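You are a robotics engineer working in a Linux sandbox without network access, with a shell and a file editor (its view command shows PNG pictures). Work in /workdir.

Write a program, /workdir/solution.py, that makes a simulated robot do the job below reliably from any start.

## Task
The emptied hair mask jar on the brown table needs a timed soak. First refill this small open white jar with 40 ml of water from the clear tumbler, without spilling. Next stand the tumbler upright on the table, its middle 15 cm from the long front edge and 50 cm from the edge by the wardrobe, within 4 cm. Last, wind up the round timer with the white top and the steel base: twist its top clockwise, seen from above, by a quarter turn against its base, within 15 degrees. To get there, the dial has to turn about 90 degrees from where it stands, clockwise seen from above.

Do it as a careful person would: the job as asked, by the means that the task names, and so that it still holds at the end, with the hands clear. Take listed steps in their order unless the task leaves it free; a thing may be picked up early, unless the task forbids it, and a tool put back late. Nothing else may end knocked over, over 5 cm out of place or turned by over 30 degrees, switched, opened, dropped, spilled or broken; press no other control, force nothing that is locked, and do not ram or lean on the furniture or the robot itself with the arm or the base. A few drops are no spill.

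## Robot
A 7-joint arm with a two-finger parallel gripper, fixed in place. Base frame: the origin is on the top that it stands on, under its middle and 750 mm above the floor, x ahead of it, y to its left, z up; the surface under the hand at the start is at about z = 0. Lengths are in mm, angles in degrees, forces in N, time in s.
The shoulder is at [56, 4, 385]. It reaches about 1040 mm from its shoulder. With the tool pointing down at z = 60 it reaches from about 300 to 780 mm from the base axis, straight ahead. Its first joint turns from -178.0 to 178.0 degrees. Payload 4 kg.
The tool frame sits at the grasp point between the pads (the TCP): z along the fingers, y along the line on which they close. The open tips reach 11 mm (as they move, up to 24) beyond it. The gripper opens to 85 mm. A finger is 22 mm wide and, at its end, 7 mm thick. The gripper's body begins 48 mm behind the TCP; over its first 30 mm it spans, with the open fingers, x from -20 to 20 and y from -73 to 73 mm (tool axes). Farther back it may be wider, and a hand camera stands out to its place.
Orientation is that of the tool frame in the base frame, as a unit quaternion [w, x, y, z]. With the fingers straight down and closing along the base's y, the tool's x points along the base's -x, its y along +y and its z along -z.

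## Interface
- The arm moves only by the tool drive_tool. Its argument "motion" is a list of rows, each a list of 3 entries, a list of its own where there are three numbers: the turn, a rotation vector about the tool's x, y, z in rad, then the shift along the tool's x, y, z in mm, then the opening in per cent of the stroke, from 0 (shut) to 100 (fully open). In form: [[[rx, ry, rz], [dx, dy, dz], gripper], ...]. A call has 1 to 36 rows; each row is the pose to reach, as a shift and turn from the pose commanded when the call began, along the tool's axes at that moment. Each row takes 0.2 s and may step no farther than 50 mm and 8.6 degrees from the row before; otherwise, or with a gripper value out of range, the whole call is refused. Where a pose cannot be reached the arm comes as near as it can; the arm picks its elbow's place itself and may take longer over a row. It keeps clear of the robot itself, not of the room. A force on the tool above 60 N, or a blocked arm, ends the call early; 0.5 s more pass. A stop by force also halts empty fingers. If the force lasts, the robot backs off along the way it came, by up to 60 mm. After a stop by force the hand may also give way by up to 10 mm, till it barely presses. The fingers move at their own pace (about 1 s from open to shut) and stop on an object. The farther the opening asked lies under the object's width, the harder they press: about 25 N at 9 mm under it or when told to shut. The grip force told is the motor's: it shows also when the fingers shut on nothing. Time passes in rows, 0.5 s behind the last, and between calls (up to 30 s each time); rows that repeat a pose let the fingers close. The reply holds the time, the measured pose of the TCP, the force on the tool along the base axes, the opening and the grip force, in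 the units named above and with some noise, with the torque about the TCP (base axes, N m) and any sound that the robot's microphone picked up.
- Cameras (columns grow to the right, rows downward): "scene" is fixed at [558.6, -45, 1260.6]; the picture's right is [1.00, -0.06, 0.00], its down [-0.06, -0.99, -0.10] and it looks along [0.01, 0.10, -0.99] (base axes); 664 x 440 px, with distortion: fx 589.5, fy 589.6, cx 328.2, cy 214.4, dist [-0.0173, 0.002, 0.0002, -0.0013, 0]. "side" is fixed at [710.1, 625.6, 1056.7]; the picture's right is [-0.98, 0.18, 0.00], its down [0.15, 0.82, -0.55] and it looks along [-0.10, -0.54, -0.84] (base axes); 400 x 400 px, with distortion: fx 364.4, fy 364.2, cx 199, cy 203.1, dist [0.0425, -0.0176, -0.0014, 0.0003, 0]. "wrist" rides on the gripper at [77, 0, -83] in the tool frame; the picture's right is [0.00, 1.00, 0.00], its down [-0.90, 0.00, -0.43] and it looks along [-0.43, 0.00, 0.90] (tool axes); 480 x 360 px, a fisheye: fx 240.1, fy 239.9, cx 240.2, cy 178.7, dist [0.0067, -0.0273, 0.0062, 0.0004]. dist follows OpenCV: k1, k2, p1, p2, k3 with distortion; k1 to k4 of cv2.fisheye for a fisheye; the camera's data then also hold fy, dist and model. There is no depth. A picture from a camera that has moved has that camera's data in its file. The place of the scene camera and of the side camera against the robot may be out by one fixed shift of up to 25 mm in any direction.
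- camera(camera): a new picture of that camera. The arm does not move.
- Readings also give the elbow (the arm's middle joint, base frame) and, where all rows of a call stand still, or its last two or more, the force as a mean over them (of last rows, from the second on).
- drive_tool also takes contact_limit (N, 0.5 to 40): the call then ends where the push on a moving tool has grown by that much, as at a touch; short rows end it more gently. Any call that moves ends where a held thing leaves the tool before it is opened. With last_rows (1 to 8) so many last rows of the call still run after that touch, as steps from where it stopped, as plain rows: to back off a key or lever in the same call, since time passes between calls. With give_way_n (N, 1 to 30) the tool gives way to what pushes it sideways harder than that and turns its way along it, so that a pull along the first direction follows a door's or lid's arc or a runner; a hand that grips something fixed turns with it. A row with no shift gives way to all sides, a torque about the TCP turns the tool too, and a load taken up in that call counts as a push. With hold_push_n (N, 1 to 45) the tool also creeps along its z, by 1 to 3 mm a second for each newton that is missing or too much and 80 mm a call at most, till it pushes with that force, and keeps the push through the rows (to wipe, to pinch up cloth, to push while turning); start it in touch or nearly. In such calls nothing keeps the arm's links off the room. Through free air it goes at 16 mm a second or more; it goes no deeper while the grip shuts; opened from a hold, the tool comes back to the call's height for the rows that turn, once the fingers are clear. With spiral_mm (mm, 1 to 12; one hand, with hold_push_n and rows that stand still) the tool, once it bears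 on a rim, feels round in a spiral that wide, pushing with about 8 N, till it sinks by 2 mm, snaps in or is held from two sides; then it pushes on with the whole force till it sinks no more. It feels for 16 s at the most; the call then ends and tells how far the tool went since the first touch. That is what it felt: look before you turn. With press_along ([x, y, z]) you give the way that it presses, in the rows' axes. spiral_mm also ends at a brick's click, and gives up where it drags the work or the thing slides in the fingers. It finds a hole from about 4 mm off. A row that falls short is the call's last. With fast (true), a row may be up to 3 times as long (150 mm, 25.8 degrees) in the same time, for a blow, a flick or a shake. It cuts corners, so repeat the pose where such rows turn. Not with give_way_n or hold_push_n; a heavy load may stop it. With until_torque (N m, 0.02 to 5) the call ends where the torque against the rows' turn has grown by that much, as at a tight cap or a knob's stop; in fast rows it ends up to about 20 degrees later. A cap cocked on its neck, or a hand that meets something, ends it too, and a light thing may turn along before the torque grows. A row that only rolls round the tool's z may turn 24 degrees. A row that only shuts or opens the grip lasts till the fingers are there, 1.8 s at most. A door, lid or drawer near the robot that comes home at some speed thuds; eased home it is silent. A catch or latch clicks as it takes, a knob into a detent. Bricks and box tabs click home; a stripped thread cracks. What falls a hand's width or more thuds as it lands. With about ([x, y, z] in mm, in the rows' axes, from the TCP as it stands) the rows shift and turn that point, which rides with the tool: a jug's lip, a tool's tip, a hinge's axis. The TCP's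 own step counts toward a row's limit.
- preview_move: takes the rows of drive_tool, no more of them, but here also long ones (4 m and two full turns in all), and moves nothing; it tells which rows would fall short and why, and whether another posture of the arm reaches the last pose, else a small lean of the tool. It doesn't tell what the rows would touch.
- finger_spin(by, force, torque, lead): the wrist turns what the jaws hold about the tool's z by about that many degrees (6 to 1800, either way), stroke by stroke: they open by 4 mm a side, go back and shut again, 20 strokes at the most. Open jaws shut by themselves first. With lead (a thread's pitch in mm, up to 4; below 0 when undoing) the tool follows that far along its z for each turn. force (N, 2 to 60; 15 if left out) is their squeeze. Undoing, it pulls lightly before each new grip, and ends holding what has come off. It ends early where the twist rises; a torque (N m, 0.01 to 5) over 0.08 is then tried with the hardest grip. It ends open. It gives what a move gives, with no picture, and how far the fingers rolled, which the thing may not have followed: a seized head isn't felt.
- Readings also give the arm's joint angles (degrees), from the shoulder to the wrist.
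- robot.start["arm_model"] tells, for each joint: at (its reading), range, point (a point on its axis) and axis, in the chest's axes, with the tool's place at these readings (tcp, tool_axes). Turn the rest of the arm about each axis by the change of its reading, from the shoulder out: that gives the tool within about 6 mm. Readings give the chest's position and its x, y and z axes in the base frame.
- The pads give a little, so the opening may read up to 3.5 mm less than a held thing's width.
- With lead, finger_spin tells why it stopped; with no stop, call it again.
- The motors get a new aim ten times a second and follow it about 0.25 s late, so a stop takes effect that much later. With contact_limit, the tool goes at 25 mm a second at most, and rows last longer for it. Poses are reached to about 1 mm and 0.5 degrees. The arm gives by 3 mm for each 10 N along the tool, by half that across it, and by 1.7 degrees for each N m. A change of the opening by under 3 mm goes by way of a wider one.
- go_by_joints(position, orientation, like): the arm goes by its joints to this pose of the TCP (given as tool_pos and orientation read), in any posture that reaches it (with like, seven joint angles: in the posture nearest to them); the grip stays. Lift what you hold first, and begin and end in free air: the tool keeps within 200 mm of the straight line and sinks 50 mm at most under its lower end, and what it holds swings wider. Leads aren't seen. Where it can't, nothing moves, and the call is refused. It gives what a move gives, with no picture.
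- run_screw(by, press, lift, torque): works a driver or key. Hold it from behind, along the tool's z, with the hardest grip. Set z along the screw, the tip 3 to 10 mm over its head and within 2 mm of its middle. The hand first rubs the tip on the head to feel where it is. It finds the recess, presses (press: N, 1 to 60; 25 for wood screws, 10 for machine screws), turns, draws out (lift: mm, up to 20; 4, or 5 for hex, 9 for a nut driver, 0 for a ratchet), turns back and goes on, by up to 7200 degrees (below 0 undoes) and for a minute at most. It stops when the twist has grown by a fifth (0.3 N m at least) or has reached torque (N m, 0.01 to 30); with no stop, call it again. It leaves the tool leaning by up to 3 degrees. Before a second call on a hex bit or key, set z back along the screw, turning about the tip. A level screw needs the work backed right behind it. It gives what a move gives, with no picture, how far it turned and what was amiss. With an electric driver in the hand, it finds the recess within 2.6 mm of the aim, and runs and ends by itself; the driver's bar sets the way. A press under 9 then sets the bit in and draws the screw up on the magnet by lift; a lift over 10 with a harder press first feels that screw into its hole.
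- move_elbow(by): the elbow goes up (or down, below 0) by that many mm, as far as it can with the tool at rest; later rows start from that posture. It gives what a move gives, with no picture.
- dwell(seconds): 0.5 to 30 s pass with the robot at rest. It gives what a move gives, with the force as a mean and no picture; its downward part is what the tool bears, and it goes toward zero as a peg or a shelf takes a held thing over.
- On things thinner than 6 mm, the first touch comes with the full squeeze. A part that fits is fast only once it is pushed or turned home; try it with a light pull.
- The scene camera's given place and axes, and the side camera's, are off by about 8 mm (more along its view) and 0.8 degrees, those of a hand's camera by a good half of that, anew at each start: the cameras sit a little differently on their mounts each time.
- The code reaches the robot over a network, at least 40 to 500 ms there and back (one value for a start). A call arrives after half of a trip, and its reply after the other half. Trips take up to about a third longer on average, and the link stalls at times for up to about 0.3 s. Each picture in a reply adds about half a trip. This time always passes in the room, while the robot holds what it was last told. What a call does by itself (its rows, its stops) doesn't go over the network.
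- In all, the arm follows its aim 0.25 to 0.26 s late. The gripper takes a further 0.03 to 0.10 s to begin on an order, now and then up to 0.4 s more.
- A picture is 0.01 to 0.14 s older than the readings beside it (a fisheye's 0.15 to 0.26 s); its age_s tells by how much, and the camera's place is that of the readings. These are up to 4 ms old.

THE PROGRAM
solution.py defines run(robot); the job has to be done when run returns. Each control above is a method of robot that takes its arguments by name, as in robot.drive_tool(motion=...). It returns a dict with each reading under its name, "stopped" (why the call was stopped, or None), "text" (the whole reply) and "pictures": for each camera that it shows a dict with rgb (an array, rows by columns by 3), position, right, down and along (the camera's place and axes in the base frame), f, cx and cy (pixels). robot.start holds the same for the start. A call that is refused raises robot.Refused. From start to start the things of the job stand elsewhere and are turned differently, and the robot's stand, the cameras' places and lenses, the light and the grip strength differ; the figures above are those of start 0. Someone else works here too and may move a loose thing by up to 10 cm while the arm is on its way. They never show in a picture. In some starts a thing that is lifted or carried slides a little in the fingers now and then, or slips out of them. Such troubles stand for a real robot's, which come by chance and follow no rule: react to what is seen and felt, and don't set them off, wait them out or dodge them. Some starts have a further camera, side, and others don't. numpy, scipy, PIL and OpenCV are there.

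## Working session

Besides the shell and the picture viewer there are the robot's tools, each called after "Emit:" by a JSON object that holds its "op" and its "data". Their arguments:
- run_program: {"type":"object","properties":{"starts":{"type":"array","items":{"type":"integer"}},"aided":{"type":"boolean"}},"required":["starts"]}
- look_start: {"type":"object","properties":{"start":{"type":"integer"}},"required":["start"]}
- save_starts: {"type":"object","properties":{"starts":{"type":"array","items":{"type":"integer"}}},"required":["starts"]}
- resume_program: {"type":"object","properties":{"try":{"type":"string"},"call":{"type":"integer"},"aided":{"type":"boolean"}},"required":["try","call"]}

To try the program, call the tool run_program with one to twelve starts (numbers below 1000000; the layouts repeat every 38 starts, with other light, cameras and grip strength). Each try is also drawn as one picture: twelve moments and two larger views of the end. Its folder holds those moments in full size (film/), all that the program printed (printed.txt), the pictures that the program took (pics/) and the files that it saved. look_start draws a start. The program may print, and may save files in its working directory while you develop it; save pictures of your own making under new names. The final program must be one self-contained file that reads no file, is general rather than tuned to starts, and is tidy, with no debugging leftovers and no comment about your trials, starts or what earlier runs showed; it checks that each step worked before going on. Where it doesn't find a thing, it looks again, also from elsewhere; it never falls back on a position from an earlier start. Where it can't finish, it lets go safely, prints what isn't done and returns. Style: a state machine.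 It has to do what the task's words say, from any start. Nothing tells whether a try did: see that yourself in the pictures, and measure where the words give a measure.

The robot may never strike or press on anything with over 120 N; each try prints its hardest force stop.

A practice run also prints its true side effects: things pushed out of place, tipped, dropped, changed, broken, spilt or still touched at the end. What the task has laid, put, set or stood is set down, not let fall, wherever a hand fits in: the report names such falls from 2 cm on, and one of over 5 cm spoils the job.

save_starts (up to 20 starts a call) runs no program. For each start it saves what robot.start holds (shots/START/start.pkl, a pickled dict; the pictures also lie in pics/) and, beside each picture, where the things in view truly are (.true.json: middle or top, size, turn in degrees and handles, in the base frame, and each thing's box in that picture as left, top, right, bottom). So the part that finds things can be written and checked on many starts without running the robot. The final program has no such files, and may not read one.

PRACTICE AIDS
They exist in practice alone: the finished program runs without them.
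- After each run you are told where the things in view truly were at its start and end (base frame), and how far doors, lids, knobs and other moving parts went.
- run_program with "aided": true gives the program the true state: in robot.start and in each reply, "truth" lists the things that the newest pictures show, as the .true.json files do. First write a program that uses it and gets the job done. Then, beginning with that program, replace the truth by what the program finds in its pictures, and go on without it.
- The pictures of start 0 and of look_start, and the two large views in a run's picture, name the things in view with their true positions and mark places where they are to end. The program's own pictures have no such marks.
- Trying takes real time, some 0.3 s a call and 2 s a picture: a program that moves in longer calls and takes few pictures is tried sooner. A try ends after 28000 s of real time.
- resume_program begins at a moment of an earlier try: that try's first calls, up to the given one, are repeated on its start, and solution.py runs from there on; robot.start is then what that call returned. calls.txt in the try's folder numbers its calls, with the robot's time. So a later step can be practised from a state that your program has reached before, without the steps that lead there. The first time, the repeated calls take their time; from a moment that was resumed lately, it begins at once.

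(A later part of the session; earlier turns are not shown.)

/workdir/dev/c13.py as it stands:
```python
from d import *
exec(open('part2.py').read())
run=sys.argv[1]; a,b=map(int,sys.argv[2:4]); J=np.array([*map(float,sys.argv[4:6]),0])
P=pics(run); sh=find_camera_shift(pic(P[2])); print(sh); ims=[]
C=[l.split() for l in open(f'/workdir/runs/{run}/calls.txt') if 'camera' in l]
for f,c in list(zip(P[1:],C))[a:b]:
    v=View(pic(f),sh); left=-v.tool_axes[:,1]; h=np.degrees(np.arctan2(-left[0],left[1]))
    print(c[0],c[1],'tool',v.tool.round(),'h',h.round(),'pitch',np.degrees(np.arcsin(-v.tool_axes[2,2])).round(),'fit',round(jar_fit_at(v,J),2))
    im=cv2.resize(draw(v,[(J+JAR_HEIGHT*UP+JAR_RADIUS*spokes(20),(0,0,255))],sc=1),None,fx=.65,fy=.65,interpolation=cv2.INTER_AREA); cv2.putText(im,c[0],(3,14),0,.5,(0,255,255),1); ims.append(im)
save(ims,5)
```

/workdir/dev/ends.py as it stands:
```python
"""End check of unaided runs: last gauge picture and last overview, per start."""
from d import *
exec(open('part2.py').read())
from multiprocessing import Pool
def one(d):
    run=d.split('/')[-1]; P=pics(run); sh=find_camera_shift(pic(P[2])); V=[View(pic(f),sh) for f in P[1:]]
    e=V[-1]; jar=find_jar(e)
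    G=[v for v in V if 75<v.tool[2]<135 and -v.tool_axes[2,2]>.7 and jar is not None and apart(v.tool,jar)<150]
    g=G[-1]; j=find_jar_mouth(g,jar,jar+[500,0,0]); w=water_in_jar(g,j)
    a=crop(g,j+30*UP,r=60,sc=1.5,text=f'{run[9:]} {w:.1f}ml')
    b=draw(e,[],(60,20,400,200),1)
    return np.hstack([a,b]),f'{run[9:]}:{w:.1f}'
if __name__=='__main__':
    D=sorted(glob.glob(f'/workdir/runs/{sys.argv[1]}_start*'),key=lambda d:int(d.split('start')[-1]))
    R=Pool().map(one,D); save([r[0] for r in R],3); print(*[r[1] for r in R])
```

View /workdir/pics/m.png

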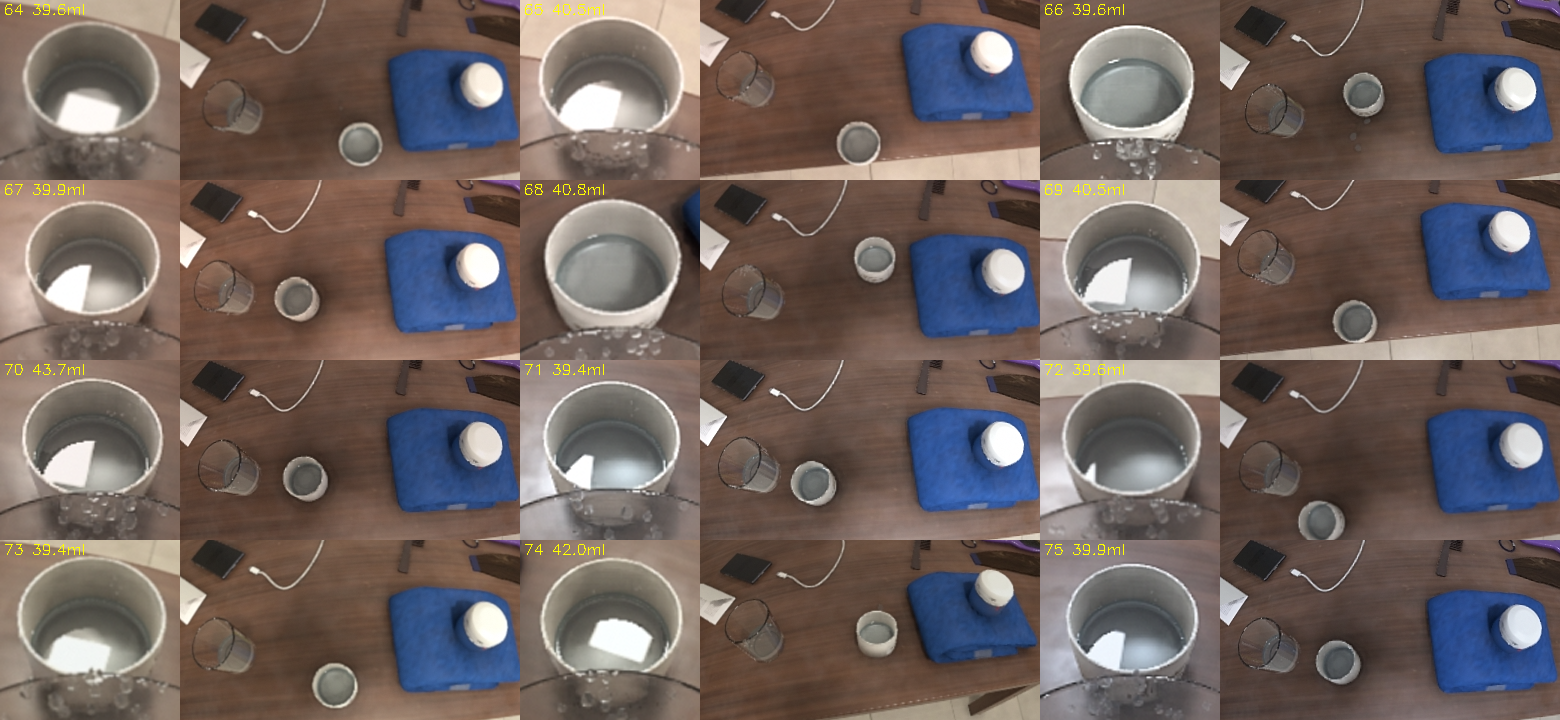

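Emit:
{"op": "run_program", "data": {"starts": [1001,2317,5555,8192,13013,27182,31415,77777,141421,300007,654321,999983]}}

```text
start 1001: the program ran to its end; ended at 153 s after 77 calls; force stops 0; side effects: none; picture: runs/016_start1001/film.png
truly, at the start (base frame, mm): tumbler middle [567.0, 66.0, 46.0], turned 164.0 degrees; hair mask jar middle [561.0, -46.0, 25.0], turned 9.0 degrees; table front strip top [510.0, -22.0, 0.0], turned 0.0 degrees; dial middle [770.0, -10.0, 103.0], turned to 0.0 degrees (shut 0.0, open 355.0); kitchen timer middle [770.0, -10.0, 72.0], turned 0.0 degrees; charging plug middle [405.0, 174.0, 3.0], turned -129.0 degrees
truly, at the end (base frame, mm): tumbler middle [388.0, 3.0, 46.0], turned 135.0 degrees; hair mask jar middle [561.0, -46.0, 25.0], turned 9.0 degrees; table front strip top [510.0, -22.0, 0.0], turned 0.0 degrees; dial middle [770.0, -8.0, 103.0], turned to 91.1 degrees (shut 0.0, open 355.0); kitchen timer middle [770.0, -8.0, 72.0], turned -2.0 degrees; folded hand towel middle [770.0, -10.0, 27.0], turned 0.0 degrees
truly, parts that move: dial turns from 0 (shut) to 355 (open) degrees: 0 at the start, 0 to 92.9 on the way, 91.1 at the end; trinket box lid turns from 0 (shut) to 105 (open) degrees: -0 at the start, -0 to -0 on the way, -0 at the end; card wallet flap turns from 0 (shut) to 170 (open) degrees: -0 at the start, -0 to -0 on the way, -0 at the end; sticker booklet cover turns from 0 (shut) to 180 (open) degrees: -0 at the start, -0 to -0 on the way, -0 at the end; radio tuning knob turns from 0 (shut) to 270 (open) degrees: 0 at the start, 0 to 0 on the way, 0 at the end; radio volume knob turns from 0 (shut) to 270 (open) degrees: 0 at the start, 0 to 0 on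 the way, 0 at the end; orange hair clip jaw turns from 0 (shut) to 26 (open) degrees: -0 at the start, -0 to -0 on the way, -0 at the end; right arm of the glasses turns from 0 (shut) to 78 (open) degrees: -0 at the start, -0 to -0 on the way, -0 at the end
The jar holds 38 ml; the timer is wound by 92 degrees.
The job is done.

start 2317: the program ran to its end; ended at 247 s after 123 calls; force stops 0; side effects: none; picture: runs/016_start2317/film.png
truly, at the start (base frame, mm): tumbler middle [470.0, 70.0, 46.0], turned 0.0 degrees; hair mask jar middle [500.0, -31.0, 25.0], turned -133.0 degrees; table front strip top [510.0, -22.0, 0.0], turned 0.0 degrees; dial middle [770.0, -10.0, 103.0], turned to 0.0 degrees (shut 0.0, open 355.0); card wallet flap middle [480.0, 497.0, 119.0], turned to -0.0 degrees (shut 0.0, open 170.0); card wallet middle [480.0, 497.0, 112.0], turned 54.0 degrees; trinket box lid middle [436.0, 543.0, 154.0], turned to -0.0 degrees (shut 0.0, open 105.0); trinket box middle [436.0, 543.0, 127.0], turned 54.0 degrees; sticker booklet cover middle [457.0, 529.0, 108.0], turned to -0.0 degrees (shut 0.0, open 180.0); sticker booklet middle [457.0, 529.0, 106.0], turned 54.0 degrees; charging cable middle [523.0, 351.0, 12.0]; radio tuning knob middle [455.0, 431.0, 27.0], turned to 0.0 degrees (shut 0.0, open 270.0); radio volume knob middle [474.0, 457.0, 27.0], turned to 0.0 degrees (shut 0.0, open 270.0); charging plug middle [405.0, 174.0, 3.0], turned -129.0 degrees; hand towel middle [458.0, 560.0, 89.0], its own corners [[560.0, 594.0, 85.0], [451.0, 455.0, 81.0], [470.0, 447.0, 93.0], [572.0, 568.0, 65.0]], 20% lying open; phone middle [297.0, 246.0, 5.0], turned -129.0 degrees
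truly, at the end (base frame, mm): tumbler middle [383.0, 6.0, 46.0], turned -59.0 degrees; hair mask jar middle [500.0, -31.0, 25.0], turned -133.0 degrees; table front strip top [510.0, -22.0, 0.0], turned 0.0 degrees; dial middle [771.0, -10.0, 103.0], turned to 91.6 degrees (shut 0.0, open 355.0); kitchen timer middle [771.0, -10.0, 72.0], turned -1.0 degrees; folded hand towel middle [770.0, -10.0, 27.0], turned 0.0 degrees
truly, parts that move: dial turns from 0 (shut) to 355 (open) degrees: 0 at the start, 0 to 93.3 on the way, 91.6 at the end; card wallet flap turns from 0 (shut) to 170 (open) degrees: -0 at the start, -0 to -0 on the way, -0 at the end; trinket box lid turns from 0 (shut) to 105 (open) degrees: -0 at the start, -0 to -0 on the way, -0 at the end; sticker booklet cover turns from 0 (shut) to 180 (open) degrees: -0 at the start, -0 to -0 on the way, -0 at the end; radio tuning knob turns from 0 (shut) to 270 (open) degrees: 0 at the start, 0 to 0 on the way, 0 at the end; radio volume knob turns from 0 (shut) to 270 (open) degrees: 0 at the start, 0 to 0 on the way, 0 at the end; orange hair clip jaw turns from 0 (shut) to 26 (open) degrees: -0 at the start, -0 to -0 on the way, -0 at the end; pin box lid turns from 0 (shut) to 115 (open) degrees: -0 at the start, -0 to -0 on the way, -0 at the end
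gauge_jar: the tumbler has slid too far in the fingers
The jar holds 41 ml; the timer is wound by 92 degrees.
The job is done.

start 5555: the program ran to its end; ended at 157 s after 75 calls; force stops 0; side effects: none; picture: runs/016_start5555/film.png
truly, at the start (base frame, mm): tumbler middle [510.0, -68.0, 46.0], turned 54.0 degrees; hair mask jar middle [483.0, 54.0, 25.0], turned 121.0 degrees; table front strip top [460.0, -22.0, 0.0], turned 0.0 degrees; dial middle [720.0, -10.0, 103.0], turned to 0.0 degrees (shut 0.0, open 355.0); trinket box lid middle [386.0, 543.0, 154.0], turned to -0.0 degrees (shut 0.0, open 105.0); card wallet flap middle [430.0, 497.0, 119.0], turned to -0.0 degrees (shut 0.0, open 170.0); card wallet middle [430.0, 497.0, 112.0], turned 54.0 degrees; trinket box middle [386.0, 543.0, 127.0], turned 54.0 degrees; sticker booklet cover middle [407.0, 529.0, 108.0], turned to -0.0 degrees (shut 0.0, open 180.0); sticker booklet middle [407.0, 529.0, 106.0], turned 54.0 degrees; hand towel middle [408.0, 560.0, 89.0], its own corners [[510.0, 594.0, 85.0], [401.0, 455.0, 81.0], [420.0, 447.0, 93.0], [522.0, 568.0, 65.0]], 20% lying open; radio tuning knob middle [405.0, 431.0, 27.0], turned to 0.0 degrees (shut 0.0, open 270.0); radio volume knob middle [424.0, 457.0, 27.0], turned to 0.0 degrees (shut 0.0, open 270.0); charging cable middle [473.0, 351.0, 12.0]; radio middle [400.0, 533.0, 37.0], turned 55.0 degrees; phone middle [247.0, 246.0, 5.0], turned -129.0 degrees
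truly, at the end (base frame, mm): tumbler middle [330.0, 2.0, 46.0], turned 101.0 degrees; hair mask jar middle [483.0, 54.0, 25.0], turned 121.0 degrees; table front strip top [460.0, -22.0, 0.0], turned 0.0 degrees; dial middle [720.0, -9.0, 103.0], turned to 91.5 degrees (shut 0.0, open 355.0); kitchen timer middle [720.0, -9.0, 72.0], turned -1.0 degrees; folded hand towel middle [720.0, -10.0, 27.0], turned 0.0 degrees
truly, parts that move: dial turns from 0 (shut) to 355 (open) degrees: 0 at the start, 0 to 93.3 on the way, 91.5 at the end; trinket box lid turns from 0 (shut) to 105 (open) degrees: -0 at the start, -0 to -0 on the way, -0 at the end; card wallet flap turns from 0 (shut) to 170 (open) degrees: -0 at the start, -0 to -0 on the way, -0 at the end; sticker booklet cover turns from 0 (shut) to 180 (open) degrees: -0 at the start, -0 to -0 on the way, -0 at the end; radio tuning knob turns from 0 (shut) to 270 (open) degrees: 0 at the start, 0 to 0 on the way, 0 at the end; radio volume knob turns from 0 (shut) to 270 (open) degrees: 0 at the start, 0 to 0 on the way, 0 at the end; orange hair clip jaw turns from 0 (shut) to 26 (open) degrees: -0 at the start, -0 to -0 on the way, -0 at the end; pin box lid turns from 0 (shut) to 115 (open) degrees: -0 at the start, -0 to -0 on the way, -0 at the end
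The jar holds 37 ml; the timer is wound by 92 degrees.
The job is done.

start 8192: the program ran to its end; ended at 180 s after 78 calls; force stops 0; side effects: none; picture: runs/016_start8192/film.png
truly, at the start (base frame, mm): tumbler middle [478.0, -50.0, 46.0], turned -65.0 degrees; hair mask jar middle [587.0, 26.0, 25.0], turned -81.0 degrees; table front strip top [510.0, -22.0, 0.0], turned 0.0 degrees; dial middle [770.0, -10.0, 103.0], turned to 0.0 degrees (shut 0.0, open 355.0); charging plug middle [405.0, 174.0, 3.0], turned -129.0 degrees; phone middle [297.0, 246.0, 5.0], turned -129.0 degrees
truly, at the end (base frame, mm): tumbler middle [380.0, 5.0, 46.0], turned -68.0 degrees; hair mask jar middle [587.0, 26.0, 25.0], turned -81.0 degrees; table front strip top [510.0, -22.0, 0.0], turned 0.0 degrees; dial middle [771.0, -9.0, 103.0], turned to 91.5 degrees (shut 0.0, open 355.0); kitchen timer middle [771.0, -9.0, 72.0], turned -1.0 degrees; folded hand towel middle [770.0, -10.0, 27.0], turned 0.0 degrees
truly, parts that move: dial turns from 0 (shut) to 355 (open) degrees: 0 at the start, 0 to 93.8 on the way, 91.5 at the end; trinket box lid turns from 0 (shut) to 105 (open) degrees: -0 at the start, -0 to -0 on the way, -0 at the end; card wallet flap turns from 0 (shut) to 170 (open) degrees: -0 at the start, -0 to -0 on the way, -0 at the end; sticker booklet cover turns from 0 (shut) to 180 (open) degrees: -0 at the start, -0 to -0 on the way, -0 at the end; radio tuning knob turns from 0 (shut) to 270 (open) degrees: 0 at the start, 0 to 0 on the way, 0 at the end; radio volume knob turns from 0 (shut) to 270 (open) degrees: 0 at the start, 0 to 0 on the way, 0 at the end; orange hair clip jaw turns from 0 (shut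) to 26 (open) degrees: -0 at the start, -0 to -0 on the way, -0 at the end; right arm of the glasses turns from 0 (shut) to 78 (open) degrees: -0 at the start, -0 to -0 on the way, -0 at the end
The jar holds 38 ml; the timer is wound by 93 degrees.
The job is done.

start 13013: the program ran to its end; ended at 160 s after 77 calls; force stops 0; side effects: none; picture: runs/016_start13013/film.png
truly, at the start (base frame, mm): tumbler middle [499.0, 98.0, 46.0], turned -166.0 degrees; hair mask jar middle [556.0, -31.0, 25.0], turned -4.0 degrees; table front strip top [510.0, 28.0, 0.0], turned 0.0 degrees; dial middle [770.0, 40.0, 103.0], turned to 0.0 degrees (shut 0.0, open 355.0); card wallet flap middle [480.0, 547.0, 119.0], turned to -0.0 degrees (shut 0.0, open 170.0); trinket box lid middle [436.0, 593.0, 154.0], turned to -0.0 degrees (shut 0.0, open 105.0); card wallet middle [480.0, 547.0, 112.0], turned 54.0 degrees; trinket box middle [436.0, 593.0, 127.0], turned 54.0 degrees; sticker booklet cover middle [457.0, 579.0, 108.0], turned to -0.0 degrees (shut 0.0, open 180.0); sticker booklet middle [457.0, 579.0, 106.0], turned 54.0 degrees; radio tuning knob middle [455.0, 481.0, 27.0], turned to 0.0 degrees (shut 0.0, open 270.0); charging cable middle [523.0, 401.0, 12.0]; radio volume knob middle [474.0, 507.0, 27.0], turned to 0.0 degrees (shut 0.0, open 270.0); phone middle [297.0, 296.0, 5.0], turned -129.0 degrees; hand towel middle [458.0, 610.0, 89.0], its own corners [[560.0, 644.0, 85.0], [451.0, 505.0, 81.0], [470.0, 497.0, 93.0], [572.0, 618.0, 65.0]], 20% lying open; charging plug middle [405.0, 224.0, 3.0], turned -129.0 degrees
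truly, at the end (base frame, mm): tumbler middle [387.0, 53.0, 46.0], turned 168.0 degrees; hair mask jar middle [556.0, -31.0, 25.0], turned -4.0 degrees; table front strip top [510.0, 28.0, 0.0], turned 0.0 degrees; dial middle [771.0, 40.0, 103.0], turned to 90.4 degrees (shut 0.0, open 355.0); kitchen timer middle [771.0, 40.0, 72.0], turned -2.0 degrees; folded hand towel middle [770.0, 40.0, 27.0], turned 0.0 degrees
truly, parts that move: dial turns from 0 (shut) to 355 (open) degrees: 0 at the start, 0 to 92.1 on the way, 90.4 at the end; card wallet flap turns from 0 (shut) to 170 (open) degrees: -0 at the start, -0 to -0 on the way, -0 at the end; trinket box lid turns from 0 (shut) to 105 (open) degrees: -0 at the start, -0 to -0 on the way, -0 at the end; sticker booklet cover turns from 0 (shut) to 180 (open) degrees: -0 at the start, -0 to -0 on the way, -0 at the end; radio tuning knob turns from 0 (shut) to 270 (open) degrees: 0 at the start, 0 to 0 on the way, 0 at the end; radio volume knob turns from 0 (shut) to 270 (open) degrees: 0 at the start, 0 to 0 on the way, 0 at the end; orange hair clip jaw turns from 0 (shut) to 26 (open) degrees: -0 at the start, -0 to -0 on the way, -0 at the end; right arm of the glasses turns from 0 (shut) to 78 (open) degrees: -0 at the start, -0 to -0 on the way, -0 at the end
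The jar holds 40 ml; the timer is wound by 92 degrees.
The job is done.

start 27182: the program ran to its end; ended at 150 s after 75 calls; force stops 0; side effects: none; picture: runs/016_start27182/film.png
truly, at the start (base frame, mm): tumbler middle [584.0, -65.0, 46.0], turned -1.0 degrees; hair mask jar middle [490.0, 31.0, 25.0], turned -17.0 degrees; table front strip top [510.0, -22.0, 0.0], turned 0.0 degrees; dial middle [770.0, -10.0, 103.0], turned to 0.0 degrees (shut 0.0, open 355.0); charging plug middle [405.0, 174.0, 3.0], turned -129.0 degrees; phone middle [297.0, 246.0, 5.0], turned -129.0 degrees; folded notice middle [206.0, 173.0, 15.0], its own corners [[242.0, 90.0, 0.0], [258.0, 110.0, 57.0], [134.0, 211.0, 57.0], [117.0, 191.0, 0.0]], 53% lying open; charging cable middle [523.0, 351.0, 12.0]; card wallet flap middle [480.0, 497.0, 119.0], turned to -0.0 degrees (shut 0.0, open 170.0); radio tuning knob middle [455.0, 431.0, 27.0], turned to 0.0 degrees (shut 0.0, open 270.0); card wallet middle [480.0, 497.0, 112.0], turned 54.0 degrees; trinket box lid middle [436.0, 543.0, 154.0], turned to -0.0 degrees (shut 0.0, open 105.0); radio volume knob middle [474.0, 457.0, 27.0], turned to 0.0 degrees (shut 0.0, open 270.0); sticker booklet cover middle [457.0, 529.0, 108.0], turned to -0.0 degrees (shut 0.0, open 180.0); sticker booklet middle [457.0, 529.0, 106.0], turned 54.0 degrees; trinket box middle [436.0, 543.0, 127.0], turned 54.0 degrees
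truly, at the end (base frame, mm): tumbler middle [386.0, 2.0, 46.0], turned 38.0 degrees; hair mask jar middle [490.0, 31.0, 25.0], turned -17.0 degrees; table front strip top [510.0, -22.0, 0.0], turned 0.0 degrees; dial middle [770.0, -9.0, 103.0], turned to 92.0 degrees (shut 0.0, open 355.0); kitchen timer middle [770.0, -9.0, 72.0], turned 0.0 degrees; folded hand towel middle [770.0, -10.0, 27.0], turned 0.0 degrees
truly, parts that move: dial turns from 0 (shut) to 355 (open) degrees: 0 at the start, 0 to 94 on the way, 92 at the end; card wallet flap turns from 0 (shut) to 170 (open) degrees: -0 at the start, -0 to -0 on the way, -0 at the end; radio tuning knob turns from 0 (shut) to 270 (open) degrees: 0 at the start, 0 to 0 on the way, 0 at the end; trinket box lid turns from 0 (shut) to 105 (open) degrees: -0 at the start, -0 to -0 on the way, -0 at the end; radio volume knob turns from 0 (shut) to 270 (open) degrees: 0 at the start, 0 to 0 on the way, 0 at the end; sticker booklet cover turns from 0 (shut) to 180 (open) degrees: -0 at the start, -0 to -0 on the way, -0 at the end; orange hair clip jaw turns from 0 (shut) to 26 (open) degrees: -0 at the start, -0 to -0 on the way, -0 at the end; pin box lid turns from 0 (shut) to 115 (open) degrees: -0 at the start, -0 to -0 on the way, -0 at the end
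The jar holds 40 ml; the timer is wound by 92 degrees.
The job is done.

start 31415: the program ran to its end; ended at 158 s after 77 calls; force stops 0; side effects: none; picture: runs/016_start31415/film.png
truly, at the start (base frame, mm): tumbler middle [514.0, 79.0, 46.0], turned -73.0 degrees; hair mask jar middle [564.0, -72.0, 25.0], turned 180.0 degrees; table front strip top [510.0, 28.0, 0.0], turned 0.0 degrees; dial middle [770.0, 40.0, 103.0], turned to 0.0 degrees (shut 0.0, open 355.0)
truly, at the end (base frame, mm): tumbler middle [386.0, 50.0, 46.0], turned -94.0 degrees; hair mask jar middle [564.0, -72.0, 25.0], turned 180.0 degrees; table front strip top [510.0, 28.0, 0.0], turned 0.0 degrees; dial middle [771.0, 40.0, 103.0], turned to 91.8 degrees (shut 0.0, open 355.0); kitchen timer middle [771.0, 40.0, 72.0], turned -1.0 degrees; folded hand towel middle [770.0, 40.0, 27.0], turned 0.0 degrees
truly, parts that move: dial turns from 0 (shut) to 355 (open) degrees: 0 at the start, 0 to 93.3 on the way, 91.8 at the end; trinket box lid turns from 0 (shut) to 105 (open) degrees: -0 at the start, -0 to -0 on the way, -0 at the end; card wallet flap turns from 0 (shut) to 170 (open) degrees: -0 at the start, -0 to -0 on the way, -0 at the end; sticker booklet cover turns from 0 (shut) to 180 (open) degrees: -0 at the start, -0 to -0 on the way, -0 at the end; radio tuning knob turns from 0 (shut) to 270 (open) degrees: 0 at the start, 0 to 0 on the way, 0 at the end; radio volume knob turns from 0 (shut) to 270 (open) degrees: 0 at the start, 0 to 0 on the way, 0 at the end; orange hair clip jaw turns from 0 (shut) to 26 (open) degrees: -0 at the start, -0 to -0 on the way, -0 at the end; right arm of the glasses turns from 0 (shut)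 to 78 (open) degrees: -0 at the start, -0 to -0 on the way, -0 at the end
The jar holds 41 ml; the timer is wound by 93 degrees.
The job is done.

start 77777: the program ran to its end; ended at 150 s after 77 calls; force stops 0; side effects: none; picture: runs/016_start77777/film.png
truly, at the start (base frame, mm): tumbler middle [470.0, 70.0, 46.0], turned 0.0 degrees; hair mask jar middle [502.0, -24.0, 25.0], turned 91.0 degrees; table front strip top [510.0, -22.0, 0.0], turned 0.0 degrees; dial middle [770.0, -10.0, 103.0], turned to 0.0 degrees (shut 0.0, open 355.0); kitchen timer middle [770.0, -10.0, 72.0], turned 0.0 degrees; charging plug middle [405.0, 174.0, 3.0], turned -129.0 degrees; folded hand towel middle [770.0, -10.0, 27.0], turned 0.0 degrees; dressing comb middle [728.0, 220.0, 3.0], turned 71.0 degrees; orange hair clip jaw middle [687.0, 289.0, 8.0], turned to -0.0 degrees (shut 0.0, open 26.0); orange hair clip middle [685.0, 288.0, 1.0], turned 29.0 degrees; charging cable middle [523.0, 351.0, 12.0]
truly, at the end (base frame, mm): tumbler middle [384.0, 2.0, 46.0], turned -30.0 degrees; hair mask jar middle [502.0, -24.0, 25.0], turned 91.0 degrees; table front strip top [510.0, -22.0, 0.0], turned 0.0 degrees; dial middle [770.0, -10.0, 103.0], turned to 91.8 degrees (shut 0.0, open 355.0); kitchen timer middle [770.0, -10.0, 72.0], turned -1.0 degrees; folded hand towel middle [770.0, -10.0, 27.0], turned 0.0 degrees
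truly, parts that move: dial turns from 0 (shut) to 355 (open) degrees: 0 at the start, 0 to 93.7 on the way, 91.8 at the end; orange hair clip jaw turns from 0 (shut) to 26 (open) degrees: -0 at the start, -0 to -0 on the way, -0 at the end; trinket box lid turns from 0 (shut) to 105 (open) degrees: -0 at the start, -0 to -0 on the way, -0 at the end; card wallet flap turns from 0 (shut) to 170 (open) degrees: -0 at the start, -0 to -0 on the way, -0 at the end; sticker booklet cover turns from 0 (shut) to 180 (open) degrees: -0 at the start, -0 to -0 on the way, -0 at the end; radio tuning knob turns from 0 (shut) to 270 (open) degrees: 0 at the start, 0 to 0 on the way, 0 at the end; radio volume knob turns from 0 (shut) to 270 (open) degrees: 0 at the start, 0 to 0 on the way, 0 at the end; right arm of the glasses turns from 0 (shut) to 78 (open) degrees: -0 at the start, -0 to -0 on the way, -0 at the end
The jar holds 41 ml; the timer is wound by 93 degrees.
The job is done.

start 141421: the program ran to its end; ended at 292 s after 163 calls; force stops 0; side effects: none; picture: runs/016_start141421/film.png
truly, at the start (base frame, mm): tumbler middle [484.0, 34.0, 46.0], turned -66.0 degrees; hair mask jar middle [580.0, 100.0, 25.0], turned 0.0 degrees; table front strip top [510.0, 28.0, 0.0], turned 0.0 degrees; dial middle [770.0, 40.0, 103.0], turned to 0.0 degrees (shut 0.0, open 355.0); charging plug middle [405.0, 224.0, 3.0], turned -129.0 degrees; kitchen timer middle [770.0, 40.0, 72.0], turned 0.0 degrees; charging cable middle [523.0, 401.0, 12.0]; orange hair clip jaw middle [687.0, 339.0, 8.0], turned to -0.0 degrees (shut 0.0, open 26.0); orange hair clip middle [685.0, 338.0, 1.0], turned 29.0 degrees; dressing comb middle [728.0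, 270.0, 3.0], turned 71.0 degrees; phone middle [297.0, 296.0, 5.0], turned -129.0 degrees; folded hand towel middle [770.0, 40.0, 27.0], turned 0.0 degrees; card wallet flap middle [480.0, 547.0, 119.0], turned to -0.0 degrees (shut 0.0, open 170.0); radio tuning knob middle [455.0, 481.0, 27.0], turned to 0.0 degrees (shut 0.0, open 270.0); card wallet middle [480.0, 547.0, 112.0], turned 54.0 degrees; folded notice middle [206.0, 223.0, 15.0], its own corners [[242.0, 140.0, 0.0], [258.0, 160.0, 57.0], [134.0, 261.0, 57.0], [117.0, 241.0, 0.0]], 53% lying open
truly, at the end (base frame, mm): tumbler middle [384.0, 51.0, 46.0], turned -33.0 degrees; hair mask jar middle [580.0, 100.0, 25.0], turned 0.0 degrees; table front strip top [510.0, 28.0, 0.0], turned 0.0 degrees; dial middle [772.0, 40.0, 103.0], turned to 90.7 degrees (shut 0.0, open 355.0); kitchen timer middle [772.0, 40.0, 72.0], turned -2.0 degrees; folded hand towel middle [770.0, 40.0, 27.0], turned 0.0 degrees; charging plug middle [405.0, 224.0, 3.0], turned -129.0 degrees
truly, parts that move: dial turns from 0 (shut) to 355 (open) degrees: 0 at the start, 0 to 92.5 on the way, 90.7 at the end; orange hair clip jaw turns from 0 (shut) to 26 (open) degrees: -0 at the start, -0 to -0 on the way, -0 at the end; card wallet flap turns from 0 (shut) to 170 (open) degrees: -0 at the start, -0 to -0 on the way, -0 at the end; radio tuning knob turns from 0 (shut) to 270 (open) degrees: 0 at the start, 0 to 0 on the way, 0 at the end; trinket box lid turns from 0 (shut) to 105 (open) degrees: -0 at the start, -0 to -0 on the way, -0 at the end; sticker booklet cover turns from 0 (shut) to 180 (open) degrees: -0 at the start, -0 to -0 on the way, -0 at the end; radio volume knob turns from 0 (shut) to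 270 (open) degrees: 0 at the start, 0 to 0 on the way, 0 at the end; pin box lid turns from 0 (shut) to 115 (open) degrees: -0 at the start, -0 to -0 on the way, -0 at the end
gauge_jar: the tumbler has slid too far in the fingers
gauge_jar: the tumbler has slid too far in the fingers
The jar holds 38 ml; the timer is wound by 92 degrees.
The job is done.

start 300007: the program ran to its end; ended at 184 s after 97 calls; force stops 0; side effects: none; picture: runs/016_start300007/film.png
truly, at the start (base frame, mm): tumbler middle [489.0, 55.0, 46.0], turned -112.0 degrees; hair mask jar middle [556.0, -74.0, 25.0], turned -45.0 degrees; table front strip top [510.0, -22.0, 0.0], turned 0.0 degrees; dial middle [770.0, -10.0, 103.0], turned to 0.0 degrees (shut 0.0, open 355.0); charging plug middle [405.0, 174.0, 3.0], turned -129.0 degrees; phone middle [297.0, 246.0, 5.0], turned -129.0 degrees; charging cable middle [523.0, 351.0, 12.0]; folded notice middle [206.0, 173.0, 15.0], its own corners [[242.0, 90.0, 0.0], [258.0, 110.0, 57.0], [134.0, 211.0, 57.0], [117.0, 191.0, 0.0]], 53% lying open; kitchen timer middle [770.0, -10.0, 72.0], turned 0.0 degrees; orange hair clip jaw middle [687.0, 289.0, 8.0], turned to -0.0 degrees (shut 0.0, open 26.0); orange hair clip middle [685.0, 288.0, 1.0], turned 29.0 degrees; radio tuning knob middle [455.0, 431.0, 27.0], turned to 0.0 degrees (shut 0.0, open 270.0); card wallet flap middle [480.0, 497.0, 119.0], turned to -0.0 degrees (shut 0.0, open 170.0); dressing comb middle [728.0, 220.0, 3.0], turned 71.0 degrees; card wallet middle [480.0, 497.0, 112.0], turned 54.0 degrees; radio volume knob middle [474.0, 457.0, 27.0], turned to 0.0 degrees (shut 0.0, open 270.0)
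truly, at the end (base frame, mm): tumbler middle [390.0, 1.0, 46.0], turned -137.0 degrees; hair mask jar middle [556.0, -74.0, 25.0], turned -45.0 degrees; table front strip top [510.0, -22.0, 0.0], turned 0.0 degrees; dial middle [770.0, -9.0, 103.0], turned to 92.5 degrees (shut 0.0, open 355.0); kitchen timer middle [770.0, -9.0, 72.0], turned 0.0 degrees; folded hand towel middle [770.0, -10.0, 27.0], turned 0.0 degrees
truly, parts that move: dial turns from 0 (shut) to 355 (open) degrees: 0 at the start, 0 to 94.5 on the way, 92.5 at the end; orange hair clip jaw turns from 0 (shut) to 26 (open) degrees: -0 at the start, -0 to -0 on the way, -0 at the end; radio tuning knob turns from 0 (shut) to 270 (open) degrees: 0 at the start, 0 to 0 on the way, 0 at the end; card wallet flap turns from 0 (shut) to 170 (open) degrees: -0 at the start, -0 to -0 on the way, -0 at the end; radio volume knob turns from 0 (shut) to 270 (open) degrees: 0 at the start, 0 to 0 on the way, 0 at the end; trinket box lid turns from 0 (shut) to 105 (open) degrees: -0 at the start, -0 to -0 on the way, -0 at the end; sticker booklet cover turns from 0 (shut) to 180 (open) degrees: -0 at the start, -0 to -0 on the way, -0 at the end; pin box lid turns from 0 (shut) to 115 (open) degrees: -0 at the start, -0 to -0 on the way, -0 at the end
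The jar holds 41 ml; the timer is wound by 93 degrees.
The job is done.

start 654321: the program ran to its end; ended at 161 s after 77 calls; force stops 0; side effects: none; picture: runs/016_start654321/film.png
truly, at the start (base frame, mm): tumbler middle [470.0, 70.0, 46.0], turned 0.0 degrees; hair mask jar middle [500.0, -31.0, 25.0], turned -133.0 degrees; table front strip top [510.0, -22.0, 0.0], turned 0.0 degrees; dial middle [770.0, -10.0, 103.0], turned to 0.0 degrees (shut 0.0, open 355.0); kitchen timer middle [770.0, -10.0, 72.0], turned 0.0 degrees; folded hand towel middle [770.0, -10.0, 27.0], turned 0.0 degrees
truly, at the end (base frame, mm): tumbler middle [395.0, 1.0, 46.0], turned -33.0 degrees; hair mask jar middle [500.0, -31.0, 25.0], turned -133.0 degrees; table front strip top [510.0, -22.0, 0.0], turned 0.0 degrees; dial middle [771.0, -10.0, 103.0], turned to 92.0 degrees (shut 0.0, open 355.0); kitchen timer middle [771.0, -10.0, 72.0], turned 0.0 degrees; folded hand towel middle [770.0, -10.0, 27.0], turned 0.0 degrees
truly, parts that move: dial turns from 0 (shut) to 355 (open) degrees: 0 at the start, 0 to 93.5 on the way, 92 at the end; trinket box lid turns from 0 (shut) to 105 (open) degrees: -0 at the start, -0 to -0 on the way, -0 at the end; card wallet flap turns from 0 (shut) to 170 (open) degrees: -0 at the start, -0 to -0 on the way, -0 at the end; sticker booklet cover turns from 0 (shut) to 180 (open) degrees: -0 at the start, -0 to -0 on the way, -0 at the end; radio tuning knob turns from 0 (shut) to 270 (open) degrees: 0 at the start, 0 to 0 on the way, 0 at the end; radio volume knob turns from 0 (shut) to 270 (open) degrees: 0 at the start, 0 to 0 on the way, 0 at the end; orange hair clip jaw turns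 from 0 (shut) to 26 (open) degrees: -0 at the start, -0 to -0 on the way, -0 at the end; right arm of the glasses turns from 0 (shut) to 78 (open) degrees: -0 at the start, -0 to -0 on the way, -0 at the end
The jar holds 40 ml; the timer is wound by 94 degrees.
The job is done.

start 999983: the program ran to its end; ended at 224 s after 112 calls; force stops 0; side effects: none; picture: runs/016_start999983/film.png
truly, at the start (base frame, mm): tumbler middle [567.0, 66.0, 46.0], turned 164.0 degrees; hair mask jar middle [561.0, -46.0, 25.0], turned 9.0 degrees; table front strip top [510.0, -22.0, 0.0], turned 0.0 degrees; dial middle [770.0, -10.0, 103.0], turned to 0.0 degrees (shut 0.0, open 355.0)
truly, at the end (base frame, mm): tumbler middle [384.0, 3.0, 46.0], turned 113.0 degrees; hair mask jar middle [516.0, -21.0, 25.0], turned 10.0 degrees; table front strip top [510.0, -22.0, 0.0], turned 0.0 degrees; dial middle [771.0, -10.0, 103.0], turned to 91.9 degrees (shut 0.0, open 355.0); kitchen timer middle [771.0, -10.0, 72.0], turned -1.0 degrees; folded hand towel middle [770.0, -10.0, 27.0], turned 0.0 degrees
truly, parts that move: dial turns from 0 (shut) to 355 (open) degrees: 0 at the start, 0 to 93.5 on the way, 91.9 at the end; trinket box lid turns from 0 (shut) to 105 (open) degrees: -0 at the start, -0 to -0 on the way, -0 at the end; card wallet flap turns from 0 (shut) to 170 (open) degrees: -0 at the start, -0 to -0 on the way, -0 at the end; sticker booklet cover turns from 0 (shut) to 180 (open) degrees: -0 at the start, -0 to -0 on the way, -0 at the end; radio tuning knob turns from 0 (shut) to 270 (open) degrees: 0 at the start, 0 to 0 on the way, 0 at the end; radio volume knob turns from 0 (shut) to 270 (open) degrees: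 0 at the start, 0 to 0 on the way, 0 at the end; orange hair clip jaw turns from 0 (shut) to 26 (open) degrees: -0 at the start, -0 to -0 on the way, -0 at the end; right arm of the glasses turns from 0 (shut) to 78 (open) degrees: -0 at the start, -0 to -0 on the way, -0 at the end
carry_to_jar: a move was stopped: stopped in row 7: the force on the tool changed by as much as was asked; the commanded pose now lies on the row's line, as far along as the tool got
The jar holds 40 ml; the timer is wound by 93 degrees.
The job is done.
```

```bash
cd /workdir/dev; python c14.py 016; python ends.py 016; cp ../pics/m.png ../pics/ends016.png; python c13.py 016_start999983 1 11 561 -46
```

```text
1001 V0 87 fit -0.7 0.0 [54] 27.8 [60] 38.5
2317 V0 88 fit -0.3 0.0 slid(0,-2.9) [52] 0.0 [54] 29.2 [60] 41.4
5555 V0 86 fit 0.0 0.0 [54] 25.2 [60] 37.0
8192 V0 89 fit -0.2 0.0 [54] slid(0,-4.5) 26.9 [60] slid(2,-3.4) 38.5
13013 V0 88 fit -3.9 slid(3,5.5) slid(3,-4.6) 0.0 [54] 22.0 [58] 39.9
27182 V0 90 fit -1.4 0.0 [54] 25.2 [59] 39.6
31415 V0 85 fit -1.5 0.0 [55] 27.5 [61] 40.5
77777 V0 87 fit -1.2 0.0 [54] 28.1 [60] 41.4
141421 V0 58 fit 1.1 slid(5,-1.3) 25.8 slid(2,-3.1) [56] 26.3 [59] 37.6
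300007 V0 84 fit -0.2 0.0 slid(1,-2.4) [52] 0.0 [55] 28.4 slid(2,-2.9) [58] 27.8 [61] 36.5 [63] 40.5
654321 V0 85 fit 0.0 slid(3,3.7) 0.0 [55] 27.2 [60] slid(2,-4.7) 39.6
999983 V0 87 fit -1.3 0.0 slid(2,-1.8) [52] 0.0 [54] 27.8 [59] 40.2
1001:38.5 2317:41.4 5555:37.0 8192:38.5 13013:39.9 27182:39.6 31415:40.5 77777:41.4 141421:37.6 300007:40.5 654321:39.6 999983:40.2
[-5.06 -2.31  0.19]
6 16.6 tool [ 590. -139.  290.] h 85.0 pitch 62.0 fit 0.89
10 29.9 tool [526. 125. 144.] h -55.0 pitch 20.0 fit 0.79
13 36.1 tool [530. 123.  48.] h -55.0 pitch 20.0 fit 0.45
18 43.7 tool [564.  70.  51.] h -55.0 pitch 20.0 fit 0.55
23 51.8 tool [536.  48.  67.] h -75.0 pitch 20.0 fit 0.09
35 74.6 tool [ 543. -235.  261.] h 80.0 pitch 50.0 fit 0.07
39 87.6 tool [504. 121. 146.] h -55.0 pitch 20.0 fit 0.02
42 93.7 tool [508. 114.  48.] h -55.0 pitch 20.0 fit 0.04
47 101.3 tool [546.  62.  51.] h -55.0 pitch 20.0 fit 0.04
52 109.2 tool [499.  73.  65.] h -80.0 pitch 20.0 fit 0.08
```

View /workdir/pics/m.png

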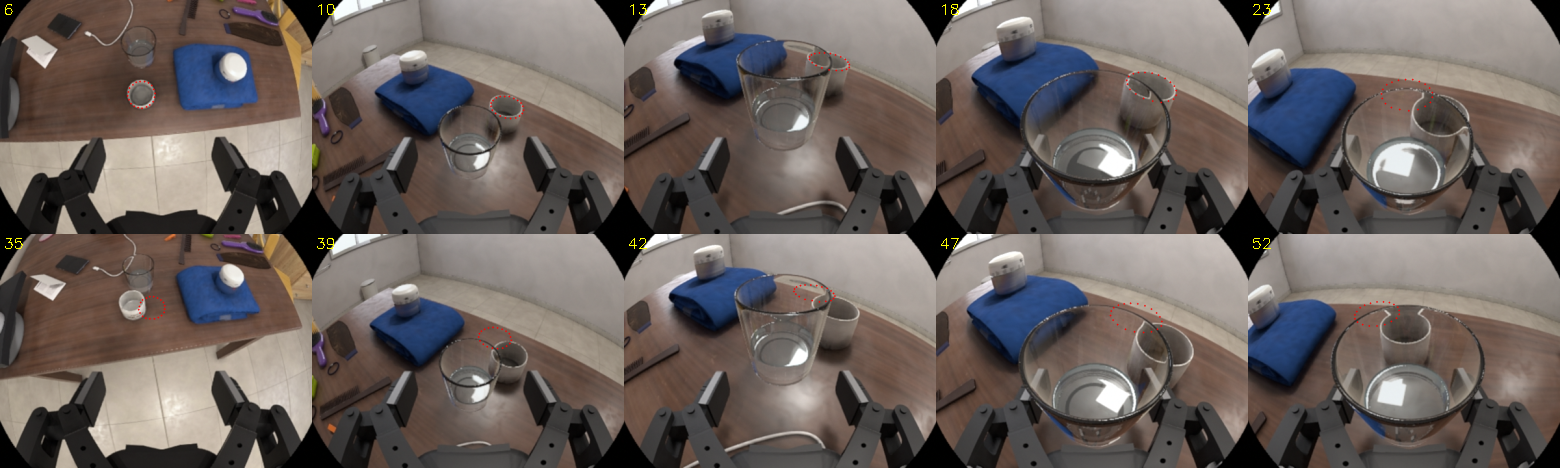

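View /workdir/pics/ends016.png

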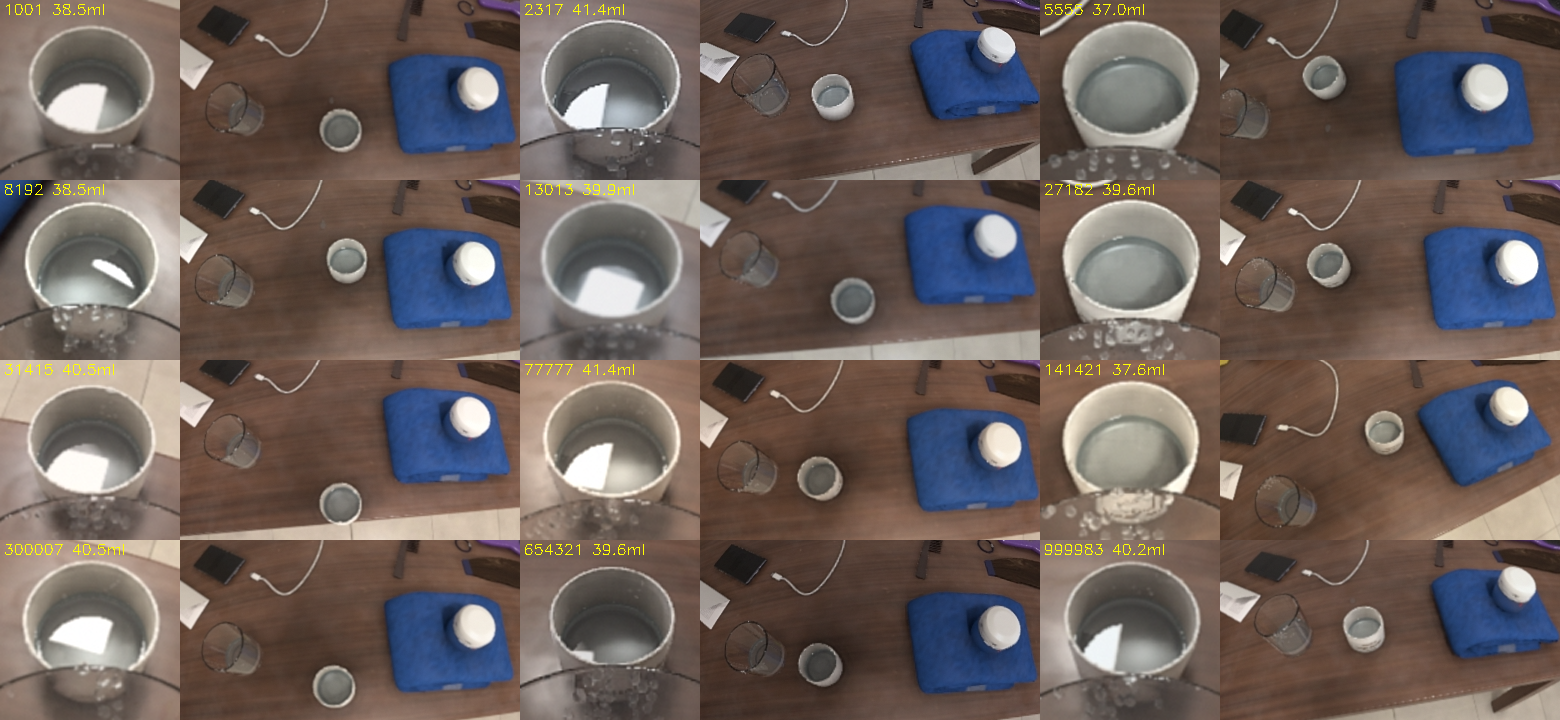

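```bash
cd /workdir/dev; python c13.py 015_start74 3 8 578 -34; cd ..; for d in runs/01[56]_*; do cmp -s solution.py $d/solution.py || echo differs $d; done; echo compared; grep -n "print(\|#" solution.py | cut -c1-150; grep -n -i "truth\|pickle\|open(\|trial\|debug" solution.py
```

```text
[1.31 4.56 7.88]
13 27.4 tool [444. 106.  49.] h -60.0 pitch 20.0 fit 0.59
18 34.7 tool [474.  49.  48.] h -60.0 pitch 20.0 fit 0.63
23 42.2 tool [517.  53.  66.] h -66.0 pitch 20.0 fit 0.74
35 64.1 tool [ 542. -234.  262.] h 80.0 pitch 50.0 fit 0.68
39 76.1 tool [482. 110. 144.] h -60.0 pitch 20.0 fit 0.72
compared
14:# The job.
19:# The things. A profile lists (height, radius) of circles that span a round body.
21:RIM_INNER_EDGE = (38.6, 37.2, 0.0)  # as the hand camera sees it: the glass looks thicker at the sides
29:# The hand, in the tool frame: the camera's mount, edges of one half of the open
30:# gripper as that camera sees them, and balls (x, y, z, radius) that cover the hand.
53:# ------------------------------------------------------------------------- geometry
114:# ---------------------------------------------------------------------------- water
136:# --------------------------------------------------------------------------- seeing
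487:# --------------------------------------------------------------------------- moving
565:# ------------------------------------------------------------------------- planning
570:HOVER = 95.0  # from the grasp up to where the hand passes over all things
571:ROOM = 15.0  # kept around the hand and under the carried tumbler
572:MOVED = 12.0  # more than two looks at the same place differ by
576:DRY_HEAD, POUR_HEAD = -5.0, 4.8  # the water's height over the lip before and after a portion
578:PRESS, RUN_DOWN = 8.0, 4.0  # N on the timer's top; degrees that it loses by play and by ticking
640:# -------------------------------------------------------------------------- the job
674:                print(f"{state.__name__}: {trouble}")
677:        print(f"The jar holds {self.in_jar:.0f} ml; the timer is wound by {self.wound:.0f} degrees.")
680:        print("Not done: " + "; ".join(self.to_do) if self.to_do else "The job is done.")
682:    # Looking.
685:        self.arm.weigh(0.5)  # pictures lag behind the arm
741:    # Planning.
810:    # Moving.
843:    # States.
978:        self.arm.weigh(1.0)  # the last drops fall into the jar
1061:                print(f"give_up: {trouble}")
```

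View /workdir/pics/m.png

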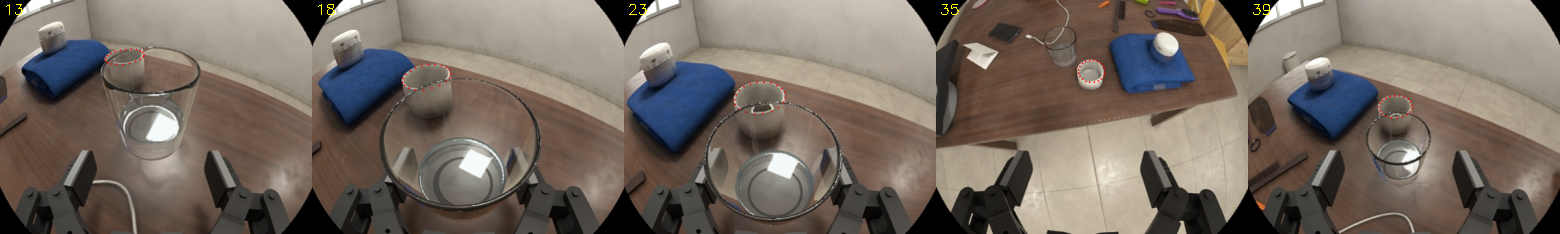

